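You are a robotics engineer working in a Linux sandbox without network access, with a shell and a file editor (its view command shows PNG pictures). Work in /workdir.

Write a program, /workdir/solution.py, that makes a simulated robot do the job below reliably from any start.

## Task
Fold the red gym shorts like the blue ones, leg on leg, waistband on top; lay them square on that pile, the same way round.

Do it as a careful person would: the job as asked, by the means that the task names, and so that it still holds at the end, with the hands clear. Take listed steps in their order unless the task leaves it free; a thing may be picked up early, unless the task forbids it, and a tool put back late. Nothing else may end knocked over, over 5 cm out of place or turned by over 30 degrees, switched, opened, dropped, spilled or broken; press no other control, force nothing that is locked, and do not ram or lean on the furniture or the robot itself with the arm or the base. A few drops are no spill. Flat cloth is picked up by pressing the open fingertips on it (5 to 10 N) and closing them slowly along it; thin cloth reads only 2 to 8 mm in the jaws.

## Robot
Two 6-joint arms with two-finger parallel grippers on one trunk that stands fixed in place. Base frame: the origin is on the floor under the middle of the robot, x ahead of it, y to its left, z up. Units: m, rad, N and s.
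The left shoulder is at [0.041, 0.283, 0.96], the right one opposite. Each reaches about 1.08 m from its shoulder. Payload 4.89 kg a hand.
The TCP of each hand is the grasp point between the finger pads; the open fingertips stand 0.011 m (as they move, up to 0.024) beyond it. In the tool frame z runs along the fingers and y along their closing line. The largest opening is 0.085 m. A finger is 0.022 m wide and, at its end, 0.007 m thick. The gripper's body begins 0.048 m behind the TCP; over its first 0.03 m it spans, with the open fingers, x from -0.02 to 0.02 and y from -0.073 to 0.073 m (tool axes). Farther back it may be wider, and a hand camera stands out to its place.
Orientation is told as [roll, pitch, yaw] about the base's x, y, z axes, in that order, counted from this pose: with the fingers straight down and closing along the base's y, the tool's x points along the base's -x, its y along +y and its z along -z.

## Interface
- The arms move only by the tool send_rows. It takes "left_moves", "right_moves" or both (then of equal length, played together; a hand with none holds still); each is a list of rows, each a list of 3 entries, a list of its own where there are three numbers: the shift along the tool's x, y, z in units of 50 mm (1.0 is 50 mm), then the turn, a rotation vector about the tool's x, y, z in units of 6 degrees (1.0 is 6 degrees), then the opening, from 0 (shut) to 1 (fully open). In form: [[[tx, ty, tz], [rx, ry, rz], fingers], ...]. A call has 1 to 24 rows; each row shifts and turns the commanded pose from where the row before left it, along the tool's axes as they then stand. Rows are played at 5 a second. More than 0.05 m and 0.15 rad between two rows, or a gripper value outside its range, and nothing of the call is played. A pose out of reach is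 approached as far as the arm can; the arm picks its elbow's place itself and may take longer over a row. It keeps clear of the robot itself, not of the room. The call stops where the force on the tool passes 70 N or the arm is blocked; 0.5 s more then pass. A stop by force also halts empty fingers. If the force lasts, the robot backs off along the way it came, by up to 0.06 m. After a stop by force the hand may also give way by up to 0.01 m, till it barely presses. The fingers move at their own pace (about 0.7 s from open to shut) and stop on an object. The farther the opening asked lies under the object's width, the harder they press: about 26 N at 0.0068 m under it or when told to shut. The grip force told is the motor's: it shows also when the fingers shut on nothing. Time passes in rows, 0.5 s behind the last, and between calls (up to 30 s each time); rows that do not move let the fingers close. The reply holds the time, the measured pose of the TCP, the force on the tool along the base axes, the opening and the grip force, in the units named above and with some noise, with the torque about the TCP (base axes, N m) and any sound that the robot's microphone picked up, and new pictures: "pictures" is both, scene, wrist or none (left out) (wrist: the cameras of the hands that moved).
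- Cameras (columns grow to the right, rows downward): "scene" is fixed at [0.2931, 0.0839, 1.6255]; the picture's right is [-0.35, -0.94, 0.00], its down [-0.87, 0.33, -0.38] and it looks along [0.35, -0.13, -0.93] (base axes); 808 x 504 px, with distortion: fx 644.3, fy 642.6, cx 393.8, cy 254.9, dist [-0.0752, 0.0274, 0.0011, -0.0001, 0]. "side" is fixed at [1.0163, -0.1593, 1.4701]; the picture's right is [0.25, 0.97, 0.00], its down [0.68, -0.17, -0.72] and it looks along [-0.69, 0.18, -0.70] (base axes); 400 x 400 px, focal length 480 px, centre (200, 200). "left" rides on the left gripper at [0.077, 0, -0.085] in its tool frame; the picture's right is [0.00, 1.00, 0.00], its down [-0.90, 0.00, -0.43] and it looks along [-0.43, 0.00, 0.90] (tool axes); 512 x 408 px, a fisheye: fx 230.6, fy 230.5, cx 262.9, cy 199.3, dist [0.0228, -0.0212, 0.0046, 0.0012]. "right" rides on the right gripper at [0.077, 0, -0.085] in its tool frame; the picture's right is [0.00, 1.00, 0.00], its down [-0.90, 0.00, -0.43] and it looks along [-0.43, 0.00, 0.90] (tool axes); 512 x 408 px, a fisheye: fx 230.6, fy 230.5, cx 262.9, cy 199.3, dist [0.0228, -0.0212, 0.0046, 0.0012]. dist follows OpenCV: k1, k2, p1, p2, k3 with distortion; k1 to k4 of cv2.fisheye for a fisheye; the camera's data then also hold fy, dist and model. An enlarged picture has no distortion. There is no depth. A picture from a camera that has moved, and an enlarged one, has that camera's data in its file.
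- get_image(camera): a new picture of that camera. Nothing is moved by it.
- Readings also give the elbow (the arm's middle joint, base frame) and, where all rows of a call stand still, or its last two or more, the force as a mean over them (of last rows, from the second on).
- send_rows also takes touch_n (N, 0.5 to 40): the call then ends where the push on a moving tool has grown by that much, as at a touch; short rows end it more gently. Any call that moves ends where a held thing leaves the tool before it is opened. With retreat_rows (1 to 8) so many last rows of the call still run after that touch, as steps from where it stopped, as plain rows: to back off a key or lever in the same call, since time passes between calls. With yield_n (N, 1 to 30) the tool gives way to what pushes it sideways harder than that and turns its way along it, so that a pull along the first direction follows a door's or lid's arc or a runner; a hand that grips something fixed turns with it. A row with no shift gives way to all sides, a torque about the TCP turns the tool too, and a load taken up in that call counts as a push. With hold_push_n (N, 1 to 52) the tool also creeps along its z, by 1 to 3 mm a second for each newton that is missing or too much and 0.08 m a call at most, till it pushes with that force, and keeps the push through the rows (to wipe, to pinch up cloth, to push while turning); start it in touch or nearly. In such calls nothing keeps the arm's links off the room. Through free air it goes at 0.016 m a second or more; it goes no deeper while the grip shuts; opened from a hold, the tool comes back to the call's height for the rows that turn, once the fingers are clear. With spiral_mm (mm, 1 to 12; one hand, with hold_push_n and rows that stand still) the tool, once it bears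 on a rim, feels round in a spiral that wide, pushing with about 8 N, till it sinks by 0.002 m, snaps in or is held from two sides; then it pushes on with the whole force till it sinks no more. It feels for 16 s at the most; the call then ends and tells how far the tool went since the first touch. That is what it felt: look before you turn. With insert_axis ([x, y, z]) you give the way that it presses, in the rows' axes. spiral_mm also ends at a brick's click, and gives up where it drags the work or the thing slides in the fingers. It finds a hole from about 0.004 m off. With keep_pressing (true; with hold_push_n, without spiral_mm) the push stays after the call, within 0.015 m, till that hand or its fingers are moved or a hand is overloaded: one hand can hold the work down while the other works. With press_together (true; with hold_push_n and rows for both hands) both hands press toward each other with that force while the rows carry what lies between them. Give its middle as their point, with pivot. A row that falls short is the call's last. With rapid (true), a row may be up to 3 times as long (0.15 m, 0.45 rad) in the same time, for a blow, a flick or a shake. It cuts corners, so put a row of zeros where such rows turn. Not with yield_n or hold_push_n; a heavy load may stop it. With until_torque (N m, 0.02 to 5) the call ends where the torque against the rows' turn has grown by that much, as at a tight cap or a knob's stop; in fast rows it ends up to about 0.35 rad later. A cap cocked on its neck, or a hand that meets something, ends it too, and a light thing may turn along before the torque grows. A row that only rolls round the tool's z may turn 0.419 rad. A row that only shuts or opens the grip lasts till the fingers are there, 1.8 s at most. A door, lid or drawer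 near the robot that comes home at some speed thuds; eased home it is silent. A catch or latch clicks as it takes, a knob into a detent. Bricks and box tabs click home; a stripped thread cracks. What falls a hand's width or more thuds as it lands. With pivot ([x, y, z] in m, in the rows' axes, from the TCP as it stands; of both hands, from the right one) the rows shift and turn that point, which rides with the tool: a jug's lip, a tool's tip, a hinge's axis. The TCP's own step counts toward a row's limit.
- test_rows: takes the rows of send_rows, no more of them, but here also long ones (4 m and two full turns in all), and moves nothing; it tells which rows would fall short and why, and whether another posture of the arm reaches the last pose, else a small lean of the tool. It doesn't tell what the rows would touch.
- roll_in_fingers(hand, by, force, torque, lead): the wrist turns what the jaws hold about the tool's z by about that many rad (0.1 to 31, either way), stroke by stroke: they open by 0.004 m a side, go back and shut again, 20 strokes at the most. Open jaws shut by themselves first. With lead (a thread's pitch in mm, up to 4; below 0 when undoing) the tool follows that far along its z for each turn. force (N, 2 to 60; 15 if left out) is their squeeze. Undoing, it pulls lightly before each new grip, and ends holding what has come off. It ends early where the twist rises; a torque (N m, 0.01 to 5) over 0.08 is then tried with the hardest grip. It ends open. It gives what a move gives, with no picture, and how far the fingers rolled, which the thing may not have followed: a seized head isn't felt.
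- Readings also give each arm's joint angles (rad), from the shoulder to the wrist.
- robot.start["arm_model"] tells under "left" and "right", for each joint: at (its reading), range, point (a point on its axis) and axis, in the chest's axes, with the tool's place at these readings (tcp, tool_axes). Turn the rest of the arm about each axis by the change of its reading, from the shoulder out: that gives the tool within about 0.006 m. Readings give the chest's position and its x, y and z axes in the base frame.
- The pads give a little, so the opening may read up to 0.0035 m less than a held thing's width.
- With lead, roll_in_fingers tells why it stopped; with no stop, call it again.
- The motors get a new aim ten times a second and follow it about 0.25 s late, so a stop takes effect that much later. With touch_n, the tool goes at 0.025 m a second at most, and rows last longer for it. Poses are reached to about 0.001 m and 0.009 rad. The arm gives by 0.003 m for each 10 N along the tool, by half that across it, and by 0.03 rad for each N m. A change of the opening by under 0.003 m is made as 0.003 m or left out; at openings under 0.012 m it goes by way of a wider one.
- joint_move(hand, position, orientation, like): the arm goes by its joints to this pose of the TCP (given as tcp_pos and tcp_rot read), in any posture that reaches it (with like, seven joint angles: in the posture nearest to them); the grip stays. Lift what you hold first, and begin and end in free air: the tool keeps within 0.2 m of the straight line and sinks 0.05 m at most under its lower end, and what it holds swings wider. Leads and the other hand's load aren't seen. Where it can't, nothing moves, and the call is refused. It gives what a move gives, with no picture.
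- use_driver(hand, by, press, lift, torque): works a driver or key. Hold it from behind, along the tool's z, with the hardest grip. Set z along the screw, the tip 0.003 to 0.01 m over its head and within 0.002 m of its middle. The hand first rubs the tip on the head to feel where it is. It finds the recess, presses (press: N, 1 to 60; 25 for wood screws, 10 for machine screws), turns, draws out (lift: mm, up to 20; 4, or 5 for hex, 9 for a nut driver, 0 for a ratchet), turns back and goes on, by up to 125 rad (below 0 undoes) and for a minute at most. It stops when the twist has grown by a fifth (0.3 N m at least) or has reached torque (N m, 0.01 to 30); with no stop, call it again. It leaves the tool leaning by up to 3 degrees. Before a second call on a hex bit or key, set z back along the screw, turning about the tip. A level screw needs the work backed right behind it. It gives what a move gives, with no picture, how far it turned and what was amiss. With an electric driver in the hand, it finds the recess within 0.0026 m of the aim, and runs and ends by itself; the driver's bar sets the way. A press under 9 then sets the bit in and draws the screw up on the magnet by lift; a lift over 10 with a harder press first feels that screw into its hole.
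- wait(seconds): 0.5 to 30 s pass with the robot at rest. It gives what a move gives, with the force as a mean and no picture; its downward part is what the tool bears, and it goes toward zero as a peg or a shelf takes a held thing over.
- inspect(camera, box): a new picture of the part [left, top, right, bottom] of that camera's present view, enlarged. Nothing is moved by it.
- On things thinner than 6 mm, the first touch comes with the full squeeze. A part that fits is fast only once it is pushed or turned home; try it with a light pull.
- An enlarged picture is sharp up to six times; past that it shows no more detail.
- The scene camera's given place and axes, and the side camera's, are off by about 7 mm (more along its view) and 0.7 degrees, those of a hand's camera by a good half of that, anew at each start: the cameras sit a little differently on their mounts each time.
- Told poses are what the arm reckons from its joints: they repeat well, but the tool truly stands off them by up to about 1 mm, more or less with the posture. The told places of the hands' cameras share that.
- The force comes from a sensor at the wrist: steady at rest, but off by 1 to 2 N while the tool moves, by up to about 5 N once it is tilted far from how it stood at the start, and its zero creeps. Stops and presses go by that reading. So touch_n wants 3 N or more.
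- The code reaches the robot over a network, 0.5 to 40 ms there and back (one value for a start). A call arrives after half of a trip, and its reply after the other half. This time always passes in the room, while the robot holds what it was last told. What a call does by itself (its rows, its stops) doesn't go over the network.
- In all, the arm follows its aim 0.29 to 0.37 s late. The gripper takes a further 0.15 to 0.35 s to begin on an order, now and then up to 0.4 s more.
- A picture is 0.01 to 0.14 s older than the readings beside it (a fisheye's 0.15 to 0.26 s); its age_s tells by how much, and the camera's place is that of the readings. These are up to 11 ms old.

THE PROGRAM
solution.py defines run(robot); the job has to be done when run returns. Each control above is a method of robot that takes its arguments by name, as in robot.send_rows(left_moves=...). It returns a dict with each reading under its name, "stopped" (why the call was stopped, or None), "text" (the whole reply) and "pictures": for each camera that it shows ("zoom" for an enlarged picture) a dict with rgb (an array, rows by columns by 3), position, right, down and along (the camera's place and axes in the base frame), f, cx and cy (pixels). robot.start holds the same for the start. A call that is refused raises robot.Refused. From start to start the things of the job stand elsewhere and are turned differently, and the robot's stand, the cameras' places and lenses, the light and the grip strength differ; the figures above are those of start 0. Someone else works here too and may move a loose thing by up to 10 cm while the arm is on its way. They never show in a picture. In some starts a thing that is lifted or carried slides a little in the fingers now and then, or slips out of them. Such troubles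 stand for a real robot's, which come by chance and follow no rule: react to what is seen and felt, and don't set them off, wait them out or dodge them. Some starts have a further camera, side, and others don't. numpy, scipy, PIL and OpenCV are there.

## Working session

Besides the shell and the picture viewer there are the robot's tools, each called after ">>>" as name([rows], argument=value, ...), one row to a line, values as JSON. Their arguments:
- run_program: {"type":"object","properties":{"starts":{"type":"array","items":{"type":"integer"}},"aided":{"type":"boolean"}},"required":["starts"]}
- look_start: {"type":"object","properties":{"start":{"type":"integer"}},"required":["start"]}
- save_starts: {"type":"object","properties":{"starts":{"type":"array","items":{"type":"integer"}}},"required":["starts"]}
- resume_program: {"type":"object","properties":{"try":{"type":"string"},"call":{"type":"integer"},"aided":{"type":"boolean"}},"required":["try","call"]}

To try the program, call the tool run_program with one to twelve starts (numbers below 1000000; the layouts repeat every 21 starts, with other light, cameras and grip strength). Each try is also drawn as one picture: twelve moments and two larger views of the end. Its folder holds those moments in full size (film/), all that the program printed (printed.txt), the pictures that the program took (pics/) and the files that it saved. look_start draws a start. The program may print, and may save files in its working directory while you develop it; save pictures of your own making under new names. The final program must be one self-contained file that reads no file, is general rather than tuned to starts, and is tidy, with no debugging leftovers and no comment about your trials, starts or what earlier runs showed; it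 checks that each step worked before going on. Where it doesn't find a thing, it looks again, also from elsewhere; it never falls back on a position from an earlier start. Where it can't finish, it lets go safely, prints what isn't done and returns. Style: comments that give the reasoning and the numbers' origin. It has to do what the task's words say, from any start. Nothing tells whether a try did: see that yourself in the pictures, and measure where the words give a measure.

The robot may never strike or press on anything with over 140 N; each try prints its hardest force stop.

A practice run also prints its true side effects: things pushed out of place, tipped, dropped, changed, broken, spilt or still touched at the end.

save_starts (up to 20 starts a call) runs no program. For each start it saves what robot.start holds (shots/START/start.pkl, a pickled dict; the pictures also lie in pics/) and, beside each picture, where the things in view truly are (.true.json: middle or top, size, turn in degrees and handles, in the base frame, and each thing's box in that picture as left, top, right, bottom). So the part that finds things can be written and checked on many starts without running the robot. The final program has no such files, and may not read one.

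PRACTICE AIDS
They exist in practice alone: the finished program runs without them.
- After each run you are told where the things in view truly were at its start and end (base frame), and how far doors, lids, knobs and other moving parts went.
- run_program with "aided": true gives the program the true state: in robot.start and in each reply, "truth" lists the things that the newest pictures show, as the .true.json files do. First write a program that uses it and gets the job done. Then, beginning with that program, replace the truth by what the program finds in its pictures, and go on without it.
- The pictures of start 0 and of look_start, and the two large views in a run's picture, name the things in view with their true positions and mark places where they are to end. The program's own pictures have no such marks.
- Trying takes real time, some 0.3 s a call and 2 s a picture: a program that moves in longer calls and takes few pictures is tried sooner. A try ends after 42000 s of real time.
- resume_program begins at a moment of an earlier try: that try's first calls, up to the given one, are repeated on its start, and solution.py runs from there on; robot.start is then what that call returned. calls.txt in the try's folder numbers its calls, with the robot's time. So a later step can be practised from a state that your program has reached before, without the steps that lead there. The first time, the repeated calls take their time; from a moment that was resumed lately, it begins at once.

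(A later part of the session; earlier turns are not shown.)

```bash
cd /workdir && ls && wc -l src/*.py dev/*.py && cat src/a_base.py
```

```text
build.sh
buildr.sh
dev
pics
runs
shots
solution.py
src
src_v1
start0
   389 src/a_base.py
    80 src/b2_pattern.py
   352 src/b_bench.py
   535 src/c_open.py
    15 dev/band.py
    14 dev/e1.py
    35 dev/e2.py
     6 dev/e3.py
    25 dev/e4.py
    71 dev/e5.py
    13 dev/e6.py
    74 dev/fake.py
    32 dev/feas.py
    22 dev/fitsheet.py
    23 dev/geo.py
    88 dev/lib0.py
    22 dev/maps.py
    10 dev/mont.py
    16 dev/plans.py
    36 dev/rec.py
    17 dev/res.py
    34 dev/sheet.py
    28 dev/t1.py
    21 dev/t2.py
     3 dev/try.py
    33 dev/x1.py
    40 dev/x2.py
    20 dev/x3.py
    48 dev/x4.py
  2102 total
import cv2
import numpy as np
from scipy import ndimage
from scipy.optimize import least_squares
from scipy.spatial import cKDTree
from scipy.spatial.transform import Rotation

HANDS = ("left", "right")
OTHER = {"left": "right", "right": "left"}
SIDE = {"left": 1.0, "right": -1.0}
FINGERS_DOWN = np.diag([-1.0, 1.0, -1.0])  # the tool's axes at roll = pitch = yaw = 0
FULL_OPENING = 0.085
TIP = 0.024  # the shut fingertips stand this far beyond the TCP
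AIR = 0.045  # kept between the two arms


class Failed(Exception):
    """The job cannot be finished; the text says what is left undone."""


class Setback(Exception):
    """A step did not work: look again and go on from what is seen."""


# ---------------------------------------------------------------- plane geometry

def unit(v):
    v = np.asarray(v, float)
    return v / np.maximum(np.linalg.norm(v, axis=-1, keepdims=True), 1e-9)


def norm(v):
    return np.linalg.norm(v, axis=-1)


def along(angle):
    return np.stack([np.cos(angle), np.sin(angle)], -1)


def angle_of(v):
    return np.arctan2(v[..., 1], v[..., 0])


def left_of(v):
    return np.stack([-v[..., 1], v[..., 0]], -1)


def wrap(angle, period=2 * np.pi):
    return (angle + period / 2) % period - period / 2


def placed(points, place):
    """Points of a shape (n, 2) put at one or many places (..., 3: x, y, turn)."""
    points, place = np.asarray(points, float), np.asarray(place, float)
    if points.ndim > 1:
        place = place[..., None, :]
    ex = along(place[..., 2])
    return place[..., :2] + points[..., :1] * ex + points[..., 1:] * left_of(ex)


def unplaced(points, place):
    ex = along(place[2])
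    return (np.asarray(points) - place[:2]) @ np.stack([ex, left_of(ex)], -1)


def lack(have, want):
    """A cost that grows with the square of what is missing."""
    return np.maximum(want - have, 0) ** 2


def resampled(polygon, step):
    """Evenly spaced points round a closed polygon."""
    ring = np.vstack([polygon, polygon[:1]])
    run = np.r_[0, np.cumsum(norm(np.diff(ring, axis=0)))]
    at = np.linspace(0, run[-1], max(int(run[-1] / step), 3), endpoint=False)
    return np.stack([np.interp(at, run, ring[:, k]) for k in (0, 1)], -1)


# ---------------------------------------------------------------- pictures

def project(camera, points):
    """Pixels of base-frame points in a hand's fisheye, and whether each is in clear view."""
    ray = points - camera["position"]
    x, y, z = (ray @ camera[axis] for axis in ("right", "down", "along"))
    radius = np.hypot(x, y) + 1e-12
    angle = np.arctan2(radius, z)
    k, a2 = camera["dist"], angle ** 2
    scale = angle * (1 + a2 * (k[0] + a2 * (k[1] + a2 * (k[2] + a2 * k[3])))) / radius
    u, v = x * scale * camera["f"] + camera["cx"], y * scale * camera["fy"] + camera["cy"]
    rows, columns = camera["rgb"].shape[:2]
    # The lens is black past 1.08 rad. The open fingertips enter the picture at y/z = 0.18 and
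    # x/z = +-0.33; between them the view is free down to the palm, at y/z = 0.7.
    clear = (angle < 1.08) & (u > 1) & (u < columns - 2) & (v > 1) & (v < rows - 2)
    clear &= (y < 0.13 * z) | ((np.abs(x) < 0.26 * z) & (y < 0.55 * z))
    return u, v, clear


class Grid:
    """Square cells on a level plane; cell [i, j] lies at corner + (i, j) * cell."""

    def __init__(self, middle, half_size, cell):
        half_size = np.broadcast_to(half_size, 2)
        self.corner, self.cell = np.asarray(middle) - half_size, cell
        self.shape = tuple(np.round(2 * half_size / cell).astype(int))

    def points(self):
        return self.corner + np.moveaxis(np.indices(self.shape), 0, -1) * self.cell

    def sample(self, values, points):
        index = np.moveaxis((np.asarray(points) - self.corner) / self.cell, -1, 0)
        found = ndimage.map_coordinates(values, index.reshape(2, -1), float, order=1, mode="nearest")
        return found.reshape(index.shape[1:])

    def filled(self, polygon):
        mask = np.zeros(self.shape, np.uint8)
        corners = np.round((polygon - self.corner)[:, ::-1] / self.cell * 16).astype(np.int32)
        return cv2.fillPoly(mask, [corners], 1, shift=4) > 0

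    def depth(self, mask):
        """Distance from the mask's edge, positive inside."""
        inside, outside = (cv2.distanceTransform(m.astype(np.uint8), cv2.DIST_L2, 5) for m in (mask, ~mask))
        return np.where(mask, inside - 0.5, 0.5 - outside) * self.cell


class TopView:
    """A picture redrawn as seen from straight above, true to scale at one height."""

    def __init__(self, camera, grid, height):
        self.grid, self.eye, self.height = grid, camera["position"], height
        u, v, self.clear = project(camera, np.dstack([grid.points(), np.full(grid.shape, height)]))
        smooth = cv2.GaussianBlur(camera["rgb"].astype(np.float32), (0, 0), 0.7)
        self.rgb = cv2.remap(smooth, u.astype(np.float32), v.astype(np.float32), cv2.INTER_LINEAR)

    def red(self):
        # (R - 2G + B) / R is about 0.5 on red cloth and 0 or less on wood and grey, in any light.
        r, g, b = np.moveaxis(self.rgb, -1, 0)
        return self.clear & (r - 2 * g + b > 0.2 * r + 3) & (r > 1.25 * b)

    def blue(self):
        # Navy has green nearer to red than to blue, unlike the arms' pale blue caps or teal paint.
        r, g, b = np.moveaxis(self.rgb, -1, 0)
        return self.clear & (b - r > 0.17 * b + 3) & (b - g > 0.9 * (g - r)) & (b - g > 0.12 * b)

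    def yellowness(self):
        r, g, b = np.moveaxis(self.rgb, -1, 0)
        return (np.minimum(r, g) - b) / (g + 10)


class Patch:
    """The largest connected piece of a mask in a top view."""

    def __init__(self, view, mask):
        self.view, self.grid = view, view.grid
        labels, count = ndimage.label(ndimage.binary_opening(mask))
        self.area = 0.0
        if count == 0:
            return
        self.mask = ndimage.binary_fill_holes(labels == 1 + np.argmax(np.bincount(labels.ravel())[1:]))
        self.points = self.grid.points()[self.mask]
        self.area = len(self.points) * self.grid.cell ** 2
        self.middle = self.points.mean(0)
        self.depth = self.grid.depth(self.mask)
        rim = cv2.findContours(self.mask.astype(np.uint8), cv2.RETR_EXTERNAL, cv2.CHAIN_APPROX_NONE)[0][0]
        self.outline = resampled(self.grid.corner + rim[:, 0, ::-1] * self.grid.cell, 0.004)
        hidden = ~ndimage.binary_erosion(view.clear, iterations=2)
        self.whole = not (hidden & self.mask).any()

    def inside(self, points):
        return self.grid.sample(self.depth, points)

    def inward(self, point, radius=0.04):
        """The way from a point of the outline into the patch."""
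        return unit(self.points[norm(self.points - point) < radius].mean(0) - point)

    def corners(self, arm=0.035, widest=2.3):
        """Jutting corners as (point, angle between the outline's two sides), sharpest first."""
        k = int(arm / 0.004)
        before, after = (np.roll(self.outline, s, 0) - self.outline for s in (k, -k))
        angle = (angle_of(before) - angle_of(after)) % (2 * np.pi)
        sharpest = (angle == ndimage.minimum_filter1d(angle, k + 1, mode="wrap")) & (angle < widest)
        return sorted(zip(self.outline[sharpest], angle[sharpest]), key=lambda corner: corner[1])


# ---------------------------------------------------------------- arms

def pose_at(xy, z, yaw, lean=(0.0, 0.0)):
    """A pose is x, y, z of the shut fingertips, a yaw and a lean (the level way that the fingers
    slant, as long as the slant's angle)."""
    return np.array([xy[0], xy[1], z, yaw, lean[0], lean[1]], float)


def raised(pose, by):
    return pose + [0, 0, by, 0, 0, 0]


def shorter(opening):
    """How much shorter open fingers are than shut ones: they swing on links of 0.057 m."""
    return 0.057 - np.sqrt(0.057 ** 2 - (opening / 2 - 0.006) ** 2)


def skew_of(pair):
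    """How far the line between the hands' points is turned from side by side."""
    return wrap(angle_of(pair["left"] - pair["right"]) - np.pi / 2)


def finger_axis(lean):
    angle = norm(lean)[..., None]
    return np.concatenate([np.sinc(angle / np.pi) * lean, -np.cos(angle)], -1)


def tool_axes(pose):
    slant = np.stack([pose[..., 5], -pose[..., 4], 0 * pose[..., 4]], -1)
    spin = pose[..., 3:4] * [0, 0, 1.0]
    return (Rotation.from_rotvec(slant) * Rotation.from_rotvec(spin)).as_matrix() @ FINGERS_DOWN


class Arm:
    """Reach and shape of one arm, elbow up, from the link sizes in the robot's own model."""

    # From the fingertips, in the tool's axes: flange, palm, fingers, both knuckles and the camera.
    HAND = np.array([(0, 0, -0.19), (0, 0, -0.12), (0, 0, -0.02), (0, 0.04, -0.085), (0, -0.04, -0.085),
                     (0.077, 0, -0.115)])
    RADII = np.array([0.06] * 8 + [0.05, 0.045, 0.025, 0.03, 0.03, 0.03])

    def __init__(self, hand, start):
        model = start["arm_model"][hand]
        point, across = np.array(model["point"]), np.array(model["axis"][1])
        flat = point - np.outer(point @ across, across)
        self.foot = point[0] + start["chest position"]
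        self.upper, self.fore = norm(flat[3] - flat[1]), norm(flat[4] - flat[3])
        self.offset = (point[0] - point[5]) @ across
        self.knuckle, to_tcp = np.abs(np.array(model["axis"][5:]) @ (model["tcp"] - point[5]))
        self.hand = to_tcp + TIP
        self.span = self.upper + self.fore - 0.008  # short of a straight elbow, where the joints race

    def heading(self, xy):
        return angle_of(np.asarray(xy)[..., :2] - self.foot[:2])

    def swivel(self, xy):
        """The way the arm's plane runs with the wrist over xy; the wrist's roll is counted from it."""
        distance = np.maximum(norm(np.asarray(xy)[..., :2] - self.foot[:2]), abs(self.offset))
        return self.heading(xy) + np.arcsin(self.offset / distance)

    def _wrist(self, pose):
        fingers = finger_axis(pose[..., 4:])
        centre = pose[..., :3] - self.hand * fingers
        turn = self.swivel(centre)
        across = np.stack([-np.sin(turn), np.cos(turn), 0 * turn], -1)
        inner = centre - self.knuckle * unit(np.cross(fingers, across))
        return inner + self.offset * across, inner, centre

    def slack(self, pose):
        """Reach to spare in a pose."""
        return self.span - norm(self._wrist(pose)[0] - self.foot)

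    def spare(self, xy, z, slant):
        """Level reach to spare at many points, with the fingers slanting outward by that angle."""
        rise = z + self.hand * np.cos(slant) - self.knuckle * np.sin(slant) - self.foot[2]
        out = np.sqrt(self.span ** 2 - rise ** 2) + self.hand * np.sin(slant) + self.knuckle * np.cos(slant)
        return np.hypot(out, self.offset) - norm(xy - self.foot[:2])

    def reaching(self, poses):
        """The poses with the fingers slanted outward just as far as it takes to reach them, and with
        the wrist's roll kept within its range of 3.05 rad."""
        poses = np.array(poses, float)
        out = along(self.heading(poses))
        for _ in range(40):
            short = np.where(norm(poses[:, 4:]) < 1.1, -self.slack(poses), 0)
            if short.max() < 0.0005:
                break
            poses[:, 4:] += np.clip(short / self.hand, 0, 0.1)[:, None] * out
        swivel = self.swivel(poses)
        poses[:, 3] = np.clip(poses[:, 3], swivel - 2.85, swivel + 2.85)
        return poses

    def balls(self, pose):
        """Centres of balls (of RADII) that cover the forearm, the wrist, the hand and its camera."""
        wrist, inner, centre = self._wrist(pose)
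        span = np.minimum(norm(wrist - self.foot), self.upper + self.fore - 1e-4)[..., None]
        line = unit(wrist - self.foot)
        ahead = (self.upper ** 2 - self.fore ** 2 + span ** 2) / (2 * span)
        up = unit([0, 0, 1.0] - line * line[..., 2:])
        elbow = self.foot + ahead * line + np.sqrt(np.maximum(self.upper ** 2 - ahead ** 2, 0)) * up
        hand = pose[..., None, :3] + self.HAND @ np.swapaxes(tool_axes(pose), -1, -2)
        return np.concatenate([np.linspace(elbow, wrist, 6, axis=-2), np.stack([inner, centre], -2), hand], -2)


class Body:
    """Moves the two hands through poses in the base frame and keeps the latest readings."""

    def __init__(self, robot):
        self.robot, self.reading = robot, robot.start
        self.arm = {hand: Arm(hand, robot.start) for hand in HANDS}
        self.opening = {hand: FULL_OPENING for hand in HANDS}

    def axes(self, hand):
        return Rotation.from_euler("xyz", self.reading[hand + "_tcp_rot"]).as_matrix() @ FINGERS_DOWN

    def pose(self, hand):
        axes = self.axes(hand)
        position = self.reading[hand + "_tcp_pos"] + TIP * axes[:, 2]
        pose = pose_at(position, position[2], 0.0, unit(axes[:2, 2]) * np.arccos(min(-axes[2, 2], 1.0)))
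        spin = FINGERS_DOWN @ tool_axes(pose).T @ axes @ FINGERS_DOWN
        pose[3] = self.wound(hand, position, angle_of(spin[:2, 0]))
        return pose

    def wound(self, hand, xy, yaw, period=2 * np.pi):
        """That yaw as the wrist reaches it; with a period of pi, the nearer of the jaws' two ways."""
        swivel = self.arm[hand].swivel(xy)
        return swivel + wrap(yaw - swivel, period)

    def width(self, hand):
        return self.reading[hand + "_grip_width"]

    def holds(self, hand):
        """One layer of the cloth reads 1.7 mm in the shut jaws, and empty jaws read 0."""
        return self.opening[hand] == 0 and self.width(hand) > 0.0007

    def gap(self, left, right):
        """The air between the two arms."""
        a, b = self.arm["left"].balls(left), self.arm["right"].balls(right)
        return (norm(a[..., :, None, :] - b[..., None, :, :]) - Arm.RADII - Arm.RADII[:, None]).min((-1, -2))

    def parted(self, left, right):
        """Two series of poses made reachable, with the wrists leaning apart where they lack air."""
        across = unit(left[:, :2] - right[:, :2])
        poses = {"left": left, "right": right}
        for _ in range(20):
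            poses = {hand: self.arm[hand].reaching(poses[hand]) for hand in HANDS}
            short = AIR - self.gap(**poses)
            if short.max() < 0.002:
                break
            for hand, pose in poses.items():
                may_lean = (norm(pose[:, 4:]) < 0.6) & (self.arm[hand].slack(pose) > 0.01)
                pose[:, 4:] -= SIDE[hand] * (may_lean * np.clip(2 * short, 0, 0.035))[:, None] * across
        return poses

    def send(self, rows, **options):
        self.reading = self.robot.send_rows(**{hand + "_moves": r for hand, r in rows.items()}, **options)
        return self.reading["stopped"]

    def still(self, hand, count):
        return [[[0.0] * 3, [0.0] * 3, self.opening[hand] / FULL_OPENING]] * count

    def grip(self, hands, opening):
        self.opening.update({hand: opening for hand in hands})
        self.send({hand: self.still(hand, 1) for hand in hands})

    def trace(self, ways):
        """Close-set, reachable poses from where the hands are through their waypoints."""
        paths = {}
        for hand, way in ways.items():
            stops = np.vstack([self.pose(hand), way])
            legs = [np.linspace(a, b, max(40 // len(way), 10), endpoint=False) for a, b in zip(stops, stops[1:])]
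            paths[hand] = self.arm[hand].reaching(np.vstack(legs + [stops[-1:]])[1:])
        if len(paths) == 2:
            paths = self.parted(**paths)
        return {hand: np.vstack([self.pose(hand), path]) for hand, path in paths.items()}

    def move(self, ways, speed=0.22, pause=0, settle=0, **options):
        """Take the hands together through their waypoints at about that speed (m/s), easing in and
        out, with so many still rows before and after. Returns why the move was stopped, or None."""
        rapid = speed > 0.24  # plain rows: 0.05 m and 0.15 rad each, five a second
        paths = self.trace(ways)
        effort = 1e-6
        for path in paths.values():
            step = np.diff(path, axis=0)
            effort = np.maximum(effort, norm(step[:, :3]) / (speed / 5))
            effort = np.maximum(effort, (np.abs(step[:, 3]) + norm(step[:, 4:])) / (0.3 if rapid else 0.135))
        run = np.r_[0, np.cumsum(effort)]
        shares = np.r_[0.5, np.ones(max(int(np.ceil(run[-1] - 1.3)), 0)), 0.6, 0.2]
        at = np.cumsum(shares) / shares.sum() * run[-1]
        rows = {}
        for hand, path in paths.items():
            poses = np.vstack([path[0], np.stack([np.interp(at, run, column) for column in path.T], -1)])
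            axes = tool_axes(poses)
            back = axes[:-1].transpose(0, 2, 1)
            shifts = (back @ np.diff(poses[:, :3] - TIP * axes[:, :, 2], axis=0)[..., None])[..., 0] / 0.05
            turns = Rotation.from_matrix(back @ axes[1:]).as_rotvec(degrees=True) / 6
            fingers = self.opening[hand] / FULL_OPENING
            moving = [[s.tolist(), t.tolist(), fingers] for s, t in zip(shifts, turns)]
            rows[hand] = self.still(hand, pause) + moving + self.still(hand, settle)
        if rapid:
            options["rapid"] = True
        for first in range(0, pause + len(at) + settle, 24):
            stopped = self.send({hand: r[first:first + 24] for hand, r in rows.items()}, **options)
            if stopped:
                return stopped
        return None
```

```bash
cd /workdir && cat src/b2_pattern.py
```

```text
# ---------------------------------------------------------------- the shorts' cut

# Measured on the flat shorts. In their own frame the middle of the waist is the origin and the legs run along -x.
WAIST, HEM, LENGTH, RISE = 0.188, 0.298, 0.462, 0.283  # half widths; lengths to the hems and to the crotch
BAND = 0.04  # the waistband's stitch line runs this far from the edge, a hem's only 0.025 m
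FLAP, HIP = 0.265, 0.27  # on the blue shorts: from the waist to the cross fold, and the width there
HALF = np.array([(0, 0), (0, WAIST), (-BAND, 0.192), (-0.09, 0.22), (-0.16, 0.248), (-FLAP, HIP), (-LENGTH, HEM),
                 (-LENGTH, 0.056), (-0.305, 0.018), (-RISE, 0)])
OPEN = np.vstack([HALF, HALF[-2:0:-1] * [1, -1]])
FOLDED = np.array([(0, 0), (0, WAIST), (-BAND, 0.192), (LENGTH - 2 * FLAP, 0.208), (LENGTH - 2 * FLAP, HEM),
                   (-FLAP, HIP), (-FLAP, 0)])


class Fit:
    """A shape laid over a patch as well as it goes: its place and how far the outlines differ."""

    def __init__(self, patch, shape, guess=None):
        self.patch, self.shape = patch, shape
        self.grid = Grid((-0.25, 0), 0.6, 0.003)
        mask = self.grid.filled(shape)
        self.depth, rim, seen = self.grid.depth(mask), resampled(shape, 0.012), patch.outline[::3]

        def gaps(place):
            return np.r_[patch.inside(placed(rim, place)), self.grid.sample(self.depth, unplaced(seen, place))]

        guesses = [guess]
        if guess is None:
            middle = self.grid.points()[mask].mean(0)
            guesses = [np.r_[patch.middle - placed(middle, (0, 0, turn)), turn] for turn in np.arange(24) * np.pi / 12]
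            guesses = sorted(guesses, key=lambda place: np.abs(gaps(place)).mean())[:6]
        best = min((least_squares(gaps, place, loss="soft_l1", f_scale=0.004, x_scale=(1, 1, 4), max_nfev=25)
                    for place in guesses), key=lambda result: result.cost)
        self.place, self.mean, self.worst = best.x, np.abs(best.fun).mean(), np.abs(best.fun).max()
        self.cover = patch.area / (mask.sum() * self.grid.cell ** 2)

    def at(self, points):
        return placed(points, self.place)

    def way(self, direction):
        return placed(unit(direction), (0, 0, self.place[2]))

    def corner(self, point, outward):
        """The patch's own corner near that corner of the shape."""
        outline = self.patch.outline
        distance = norm(outline - self.at(point))
        near = outline[distance < distance.min() + 0.05]
        return near[np.argmax(near @ self.way(outward))]

    def edge(self, point, outward):
        """Where the patch's own edge crosses the line through that point of the shape."""
        line = self.at(point) + np.arange(-0.06, 0.06, 0.001)[:, None] * self.way(outward)
        return line[np.argmin(np.abs(self.patch.inside(line)))]


def waistband(patch):
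    """The two ends of the stretch of the outline that has the waistband's stitch line beside it,
    and how much of that line shows."""
    outline, step, count = patch.outline, 0.004, len(patch.outline)
    rim = ndimage.gaussian_filter1d(outline, 1.5, axis=0, mode="wrap")
    inward = left_of(unit(np.roll(rim, -6, 0) - np.roll(rim, 6, 0)))
    depths = np.arange(0.008, 0.072, 0.002)
    light = patch.grid.sample(np.log(patch.view.rgb[..., 0] + 1), rim[:, None] + depths[:, None] * inward[:, None])
    light = ndimage.gaussian_filter1d(light, 2.5, axis=0, mode="wrap")
    # A stitch line is darker than the cloth 6 mm to either side; the shadow of a fold is one-sided.
    dark = np.minimum(light[:, :-6], light[:, 6:]) - light[:, 3:-3]
    shows = np.clip(dark[:, np.abs(depths[3:-3] - BAND + 0.002) < 0.007].max(1) / 0.02, 0, 1)
    run = np.r_[0, np.cumsum(np.tile(shows, 2))] * step
    corners = [(np.argmin(norm(outline - point)), np.pi - angle) for point, angle in patch.corners(0.03, 2.8)]
    best = (-np.inf, None, 0.0)
    for first, first_bend in corners:
        for last, last_bend in corners:
            length = (last - first) % count
            if 0.15 < length * step < 2 * WAIST + 0.05 and norm(outline[first] - outline[last]) > 0.85 * length * step:
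                shown = run[first + length] - run[first]
                score = shown - 0.25 * length * step + 0.03 * (first_bend + last_bend)
                if score > best[0]:
                    best = (score, outline[[first, last]], shown)
    return best[1:]
```

```bash
cd /workdir && cat src/b_bench.py
```

```text
# ---------------------------------------------------------------- table, eyes and fingers

PINCH_OPENING = 0.04  # gathers a pleat 20 mm high, about half the length of a finger pad
HOVER = 0.14  # fingertips this far over the table clear the crumpled shorts (0.11 m high)
PILE_HEIGHT = 0.036  # the tray's floor and two folded shorts
TRAY = np.array([0.16, 0.175])  # half sizes: its rim stands out by 26 mm round the pile


class Bench:
    """Knows the table and the pile on it; looks at the cloth, pinches it, strokes it and lets it go."""

    def __init__(self, robot):
        self.robot, self.body = robot, Body(robot)
        self.arm = self.body.arm
        self.lens = {hand: self._in_tool_frame(hand, robot.start["pictures"][hand]) for hand in HANDS}
        self.mount_error = {hand: np.zeros(3) for hand in HANDS}
        self.map = Grid((0.8, 0.0), (0.65, 1.4), 0.008)  # all that the arms can reach
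        self.top = None  # the table's height
        self.table = None  # on the map: how far inside the table's edge
        self.pile = None  # the place of the top blue shorts
        self.side = None  # the sign of y on which they have their side seam
        self.pushed = 0.0  # how far the robot has pushed the tray along that y

    def _in_tool_frame(self, hand, camera):
        axes = self.body.axes(hand)
        lens = dict(camera, **{axis: camera[axis] @ axes for axis in ("right", "down", "along")})
        lens["position"] = (camera["position"] - self.body.reading[hand + "_tcp_pos"]) @ axes
        return lens

    def picture(self, hand):
        camera = self.robot.get_image(camera=hand)["pictures"][hand]
        return dict(camera, position=camera["position"] + self.body.axes(hand) @ self.mount_error[hand])

    # ---- room

    def on_table(self, points):
        return self.map.sample(self.table, points)

    def tray_middle(self, pushed):
        return placed((-FLAP / 2, self.side * HEM / 2 + pushed - self.pushed), self.pile)

    def off_tray(self, points, pushed=None):
        """How far outside the tray the points lie, as it stands or once it is pushed that far."""
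        middle = self.tray_middle(self.pushed if pushed is None else pushed)
        beyond = np.abs(unplaced(points, np.r_[middle, self.pile[2]])) - TRAY
        return norm(np.maximum(beyond, 0)) + np.minimum(beyond.max(-1), 0)

    def room(self, points, pushed=None):
        """How far inside the free part of the table the points lie."""
        return np.minimum(self.on_table(points), self.off_tray(points, pushed))

    def spare(self, hand, points, height=0.0, slant=0.45):
        """Room for a hand over these points: within its reach and 0.33 m clear of the trunk's axis."""
        return np.minimum(self.arm[hand].spare(points, self.top + height, slant), points[..., 0] - 0.33)

    def duet(self, left, right, height=0.0, slant=0.45, roughly=False):
        """Room for both hands over these points at once: reach to spare and, unless roughly, air
        between the arms when the wrists lean apart a little."""
        spots, across = {"left": left, "right": right}, unit(left - right)
        reach = np.minimum(*(self.spare(hand, spots[hand], height, slant) for hand in HANDS))
        if roughly:
            return reach
        poses = {}
        for hand in HANDS:
            height_and_yaw = np.tile((self.top + height, -SIDE[hand]), (len(left), 1))
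            poses[hand] = self.arm[hand].reaching(np.c_[spots[hand], height_and_yaw, -0.25 * SIDE[hand] * across])
        return np.minimum(reach, self.body.gap(**poses) - AIR)

    def share(self, one, other):
        """Which hands take two points, and with how much room."""
        pairs = np.array([one, other]), np.array([other, one])
        rooms = self.duet(*pairs, slant=0.7)
        crossed = np.abs(skew_of(dict(zip(HANDS, pairs)))) > 2.3
        best = np.argmax(rooms - crossed)
        return (HANDS, HANDS[::-1])[best], rooms[best]

    def nearest_hand(self, point):
        return min(HANDS, key=lambda hand: norm(point - self.arm[hand].foot[:2]))

    # ---- moving about

    def rest(self, hand):
        return pose_at((0.42, 0.58 * SIDE[hand]), self.arm[hand].foot[2] + 0.2, 0.0)

    def clash(self, ways):
        """Whether the arms would come too near to each other on these ways."""
        paths = self.body.trace(ways)
        left, right = (paths[hand][::2] if hand in ways else self.body.pose(hand)[None] for hand in HANDS)
        gaps = self.body.gap(left, right)
        return gaps.min() < min(AIR / 2, gaps[0] - 0.005)

    def travel(self, goals, settle=0):
        """Bring empty hands to their goals, by way of their rest if they are in each other's way.
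        Tells whether they got there."""
        ways = {hand: [goal] for hand, goal in goals.items()}
        if self.clash(ways):
            aside = {hand: [self.rest(hand)] for hand in HANDS if not self.body.holds(hand)}
            if self.clash({**aside, **ways}):
                self.body.move(aside, speed=0.45)
            else:
                ways = {**aside, **ways}
            if self.clash(ways):
                return False
        self.body.move(ways, speed=0.45, settle=settle)
        return self.arrived(goals)

    def arrived(self, goals):
        return all(norm(self.body.pose(hand)[:3] - goal[:3]) < 0.025 for hand, goal in goals.items())

    # ---- looking

    def viewpoint(self, points, hands):
        """The hand and pose that see all these points of the table from the nearest and steepest."""
        middle = (points.min(0) + points.max(0)) / 2
        spots = np.c_[points, np.full(len(points), self.top)]
        best = (np.inf, None, None)
        for hand in hands:
            heading = self.arm[hand].heading(middle)
            back, ahead, height, turn, slant = (a.reshape(-1, 1) for a in np.meshgrid(
                (0, 0.08, 0.16, 0.26, 0.45), (-0.04, 0.02, 0.08), np.arange(HOVER, 0.7, 0.06),
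                np.linspace(-1.5, 1.5, 7), (0, 0.2, 0.4)))
            yaw = heading + turn
            xy = middle - back * along(heading) + ahead * along(yaw[:, 0])
            poses = np.hstack([xy, self.top + height, yaw, slant * along(heading)])
            poses = poses[(self.arm[hand].slack(poses) > 0) & (poses[:, 0] > 0.35)]
            if not len(poses):
                continue
            axes = tool_axes(poses)
            tcp = poses[:, :3] - TIP * axes[:, :, 2]
            clear = project(self.lens[hand], (spots - tcp[:, None]) @ axes)[2]
            eye = tcp + axes @ self.lens[hand]["position"] - [*middle, self.top]
            now = self.body.pose(hand)
            cost = 20 * (1 - clear.mean(1)) + eye[:, 2] + norm(eye[:, :2]) / eye[:, 2]
            cost += 0.1 * norm(poses[:, :3] - now[:3]) + 0.02 * np.abs(poses[:, 3] - now[3])
            other = self.body.pose(OTHER[hand]) if self.body.holds(OTHER[hand]) else self.rest(OTHER[hand])
            cost += 200 * np.maximum(AIR + 0.03 - self.body.gap(**{hand: poses, OTHER[hand]: other}), 0)
            if cost.min() < best[0]:
                best = (cost.min(), hand, poses[np.argmin(cost)])
        return best[1:]

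    def view(self, points, margin, height=0.004):
        """A top view, by an empty hand's camera, of these points and a margin round them."""
        ring = (np.reshape(points, (-1, 1, 2)) + margin * along(np.arange(8) * np.pi / 4)).reshape(-1, 2)
        ring = resampled(cv2.convexHull(ring.astype(np.float32))[:, 0].astype(float), 0.05)
        empty = [hand for hand in HANDS if not self.body.holds(hand)]
        hand, pose = self.viewpoint(ring, empty)
        if hand is None:
            raise Setback("no hand's camera can get to that part of the table")
        self.body.opening.update(dict.fromkeys(empty, FULL_OPENING))
        # Two still rows and the call's own 0.5 s cover the arm's lag (0.37 s) and the picture's age (0.26 s).
        self.travel({**{idle: self.rest(idle) for idle in empty}, hand: pose}, settle=2)
        grid = Grid((ring.min(0) + ring.max(0)) / 2, np.ptp(ring, axis=0) / 2 + 0.15, 0.002)
        return TopView(self.picture(hand), grid, self.top + height)

    def find(self, colour, points, margin=0.05, height=0.004):
        """The patch of that colour expected round these points; looks again until it is seen whole."""
        for _ in range(4):
            view = self.view(points, margin, height)
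            patch = Patch(view, colour(view) & (self.on_table(view.grid.points()) > -0.06))
            if patch.area > 0.015 and patch.whole:
                break
            points, margin = (patch.outline, 0.1) if patch.area > 0.015 else (points, margin + 0.2)
        if patch.area < 0.015:  # a third of what the shorts cover in a tight heap
            raise Failed(f"the {colour.__name__} shorts are not to be seen on the table")
        return patch

    def calibrate(self, hand, target):
        """Find how far a hand's camera is off. It looks at the shorts twice from one spot, turned half
        round: its error turns with it, whatever the shape of what it sees."""
        arm, grid = self.arm[hand], Grid(target, 0.35, 0.002)
        eye = target + min(arm.spare(target, self.top + 0.36, 0.0) - 0.08, 0) * along(arm.heading(target))
        self.body.opening[hand] = FULL_OPENING
        for _ in range(3):
            views, turns = [], []
            for yaw in arm.heading(eye) + np.array([-0.5, 0.5]) * np.pi:
                pose = pose_at(eye + self.lens[hand]["position"][0] * along(yaw), self.top + 0.36, yaw)
                if not self.travel({hand: pose, OTHER[hand]: self.rest(OTHER[hand])}, settle=2):
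                    return
                views.append(TopView(self.picture(hand), grid, self.top + 0.02))
                turns.append(self.body.axes(hand)[:2, :2])
            both = grid.depth(views[0].clear & views[1].clear)
            first, second = (Patch(view, view.red()) for view in views)
            rim = first.outline[grid.sample(both, first.outline) > 0.03] if min(first.area, second.area) > 0.005 else []
            if len(rim) < 60:
                return
            fit = least_squares(lambda shift: second.inside(rim + shift), (0.001, 0.001), loss="soft_l1", f_scale=0.002)
            print("calibrate", hand, fit.x, np.abs(fit.fun).mean(), len(rim))  # DEV
            self.mount_error[hand][:2] += np.linalg.solve(turns[0] - turns[1], fit.x)
            if norm(fit.x) < 0.004:  # repeated until the two views agree, in case the shorts were moved meanwhile
                return

    def survey(self):
        """Find the table, its height, the pile and the red shorts; returns the shorts' patch."""
        for ahead, aside, slant in ((0.56, 0.3, 0.2), (0.75, 0.35, 0.4), (0.5, 0.6, 0.1)):
            height = self.arm["left"].foot[2] + 0.35  # as high as upright fingers get
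            self.body.move({hand: [pose_at((ahead, aside * SIDE[hand]), height, 0.0, (slant, 0.0))]
                            for hand in HANDS}, speed=0.45, settle=2)
            cameras = [self.picture(hand) for hand in HANDS]
            views = [TopView(camera, self.map, height - 0.55) for camera in cameras]
            heaps = [Patch(view, view.red()) for view in views]
            if min(heap.area for heap in heaps) > 0.015:
                break
        else:
            raise Failed("the red shorts are not to be seen")
        # The two sight lines to the heap cross a little above the table; a touch then gives its height.
        rays = [np.r_[heap.middle, view.height] - view.eye for heap, view in zip(heaps, views)]
        lengths = np.linalg.lstsq(np.stack([rays[0], -rays[1]], 1), views[1].eye - views[0].eye, rcond=None)[0]
        self.top = (views[0].eye + lengths[0] * rays[0])[2] - 0.02
        self.feel_table(self.chart(cameras))
        return self.chart(cameras)

    def chart(self, cameras):
        """Map the table top and the pile on it; returns the red patch."""
        views = [TopView(camera, self.map, self.top) for camera in cameras]
        seen = views[0].clear | views[1].clear

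        def agreed(masks):
            """What both cameras put at the same place lies at the table's height."""
            return seen & np.all([mask | ~view.clear for mask, view in zip(masks, views)], 0)

        heap = Patch(views[0], agreed([view.red() for view in views]))
        tops = []
        for view in views:
            beside = view.clear & ~view.red() & (heap.depth < -0.02) & (heap.depth > -0.1)
            hue, light = view.yellowness(), view.rgb[..., 0]
            wood = (hue > 0.6 * np.median(hue[beside])) & (light > 0.6 * np.median(light[beside]))
            tops.append(wood | view.red())
        wood = Patch(views[0], ndimage.binary_opening(agreed(tops), iterations=3))
        self.table = self.map.depth(self.map.filled(cv2.convexHull(wood.outline.astype(np.float32))[:, 0]))
        pile = Patch(views[0], agreed([view.blue() for view in views]) & (self.table > -0.1))
        if pile.area < 0.015:
            pile = self.find(TopView.blue, wood.outline)
        self.fit_pile(pile)
        return heap

    def fit_pile(self, patch):
        fits = {side: Fit(patch, FOLDED * [1, side]) for side in (1, -1)}
        self.side = min(fits, key=lambda side: fits[side].mean)
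        self.pile = fits[self.side].place
        print("pile", self.side, self.pile.round(3), [round(f.mean, 4) for f in fits.values()])  # DEV

    def look_at_pile(self):
        self.fit_pile(self.find(TopView.blue, placed(FOLDED * [1, self.side], self.pile), 0.06, PILE_HEIGHT))

    def feel_table(self, heap):
        hand, points = self.nearest_hand(heap.middle), self.map.points()
        clearance = np.minimum.reduce([self.room(points), -heap.depth, self.spare(hand, points, slant=0.0) + 0.05])
        spot = points.reshape(-1, 2)[np.argmax(np.minimum(clearance, 0.12) - 0.05 * norm(points - heap.middle))]
        yaw = self.arm[hand].heading(spot)
        self.body.opening[hand] = PINCH_OPENING
        self.travel({hand: pose_at(spot, self.top + HOVER, yaw)})
        self.body.move({hand: [pose_at(spot, self.top + 0.04, yaw)]})
        if not self.body.move({hand: [pose_at(spot, self.top - 0.07, yaw)]}, touch_n=5):
            raise Failed("the table is not where it was seen")
        self.top = self.body.pose(hand)[2] + shorter(PINCH_OPENING)
        self.lift([hand])

    # ---- touching

    def push_tray(self, pushed):
        """Slide the tray sideways until it is that far from where it stood. Both open fingertips push
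        at the middle of its rim, so that it goes straight."""
        body, start, end = self.body, self.tray_middle(self.pushed), self.tray_middle(pushed)
        way = unit(end - start)
        touch = start - (TRAY[1] + 0.011) * way  # a finger is 0.022 m wide
        hand = self.nearest_hand(touch + (end - start) / 2)
        yaw, z = body.wound(hand, touch, angle_of(way), np.pi), self.top + 0.004 - shorter(FULL_OPENING)
        first, last, clear = (pose_at(touch + run * way, z, yaw) for run in (-0.035, *(norm(end - start) - [0, 0.02])))
        body.opening[hand] = FULL_OPENING
        stopped = (not self.travel({hand: raised(first, HOVER)})
                   or body.move({hand: [raised(first, PILE_HEIGHT + 0.01)]})
                   or body.move({hand: [first]}, touch_n=12))
        if not stopped:
            stopped = body.move({hand: [last, clear]}, speed=0.12)
            self.pile, self.pushed = self.pile + np.r_[end - start, 0], pushed
        self.lift([hand])
        if stopped:
            raise Setback("the tray could not be pushed")

    def stance(self, points, closing, turn=None):
        """Poses with both fingertips on the table at these points, closing as nearly along these
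        angles as reach and the other arm allow. The tips stay level only if a hand slants about its
        closing line. Each wrist keeps room to roll by its turn afterwards."""
        body, choices, costs = self.body, {}, {}
        for hand, point in points.items():
            skew, slant = (a.ravel() for a in np.meshgrid(np.linspace(-1.5, 1.5, 31), np.linspace(-0.6, 0.8, 29)))
            lead = turn[hand] / 2 if turn else 0.0
            yaw = body.wound(hand, point, closing[hand] + np.pi / 2 + skew + lead, np.pi) - lead
            z = self.top + 0.011 * np.abs(np.sin(slant))  # a slanted finger stands on its edge
            choices[hand] = np.c_[np.tile(point, (len(z), 1)), z, yaw, slant[:, None] * along(yaw)]
            costs[hand] = 2 * skew ** 2 + slant ** 2 + 1e5 * lack(self.arm[hand].slack(choices[hand]), 0.005)
            costs[hand] += np.abs(yaw - self.arm[hand].swivel(point)) > 2.8
        poses = {hand: body.pose(hand) for hand in HANDS if body.holds(hand)}
        for weight in (0, 30, 100, 300, 1000, 10000):  # rising, so that both hands give way alike
            for hand in points:
                cost = costs[hand]
                if weight and len(poses) == 2 and body.gap(**poses) < AIR:
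                    cost = cost + weight * lack(body.gap(**{**poses, hand: choices[hand]}), AIR + 0.005)
                    poses[hand] = choices[hand][np.argmin(cost)]
                poses.setdefault(hand, choices[hand][np.argmin(cost)])
        return {hand: poses[hand] for hand in points}

    def pinch(self, poses, opening, force):
        """Press the open fingertips on the cloth and shut them. A hand that got less than a full
        layer (1.3 mm) lets go again. Tells whether all hold it."""
        body = self.body
        body.opening.update(dict.fromkeys(poses, opening))
        if not self.travel({hand: raised(pose, HOVER) for hand, pose in poses.items()}):
            return False
        by_tray = [hand for hand, pose in poses.items() if self.off_tray(pose[:2]) < opening / 2]
        down = {hand: [raised(pose, PILE_HEIGHT + 0.02 if hand in by_tray else 0.008)] for hand, pose in poses.items()}
        if not body.move(down, speed=0.18):
            for hand in by_tray:
                body.move({hand: [poses[hand]]}, touch_n=4)
            rows = {hand: body.still(hand, 4) for hand in poses}
            body.opening.update(dict.fromkeys(poses, 0.0))
            body.send({hand: rows[hand] + body.still(hand, 1) for hand in poses}, hold_push_n=force)
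        missed = [hand for hand in poses if not body.holds(hand) or body.width(hand) < 0.0013]
        if missed:
            self.let_go(missed)
        return not missed

    def rub(self, paths, force):
        """Draw the fingertips over the table along these poses, pressing with that force. A hand with
        only one pose holds the cloth down meanwhile. The fingers stay apart, lest they catch it."""
        body, count = self.body, max(map(len, paths.values()))
        sliding = [hand for hand, path in paths.items() if len(path) > 1]
        paths = body.parted(**{hand: raised(np.broadcast_to(path, (count, 6)), 0.008) for hand, path in paths.items()})
        body.opening.update(dict.fromkeys(HANDS, 0.025))
        if not self.travel({hand: raised(path[0], 0.08) for hand, path in paths.items()}) or self.clash(paths):
            return
        stopped = body.move({hand: path[:1] for hand, path in paths.items()}, speed=0.18)
        for hand in HANDS:
            if hand not in sliding and not stopped:
                stopped = body.send({hand: body.still(hand, 3)}, hold_push_n=12, keep_pressing=True)
        if not stopped:
            body.move({hand: paths[hand][1:] for hand in sliding}, speed=0.11, pause=3, hold_push_n=force)
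        self.lift(HANDS)

    def lift(self, hands):
        """Raise empty hands clear of the cloth. Leaving it may end the call, so there is a second go."""
        for _ in range(2):
            poses = {hand: self.body.pose(hand) for hand in hands}
            if not self.body.move({hand: [raised(pose, max(self.top + HOVER - pose[2], 0.03))]
                                   for hand, pose in poses.items()}):
                return

    def let_go(self, hands, opening=PINCH_OPENING):
        self.body.grip(hands, opening)
        self.lift(hands)
```

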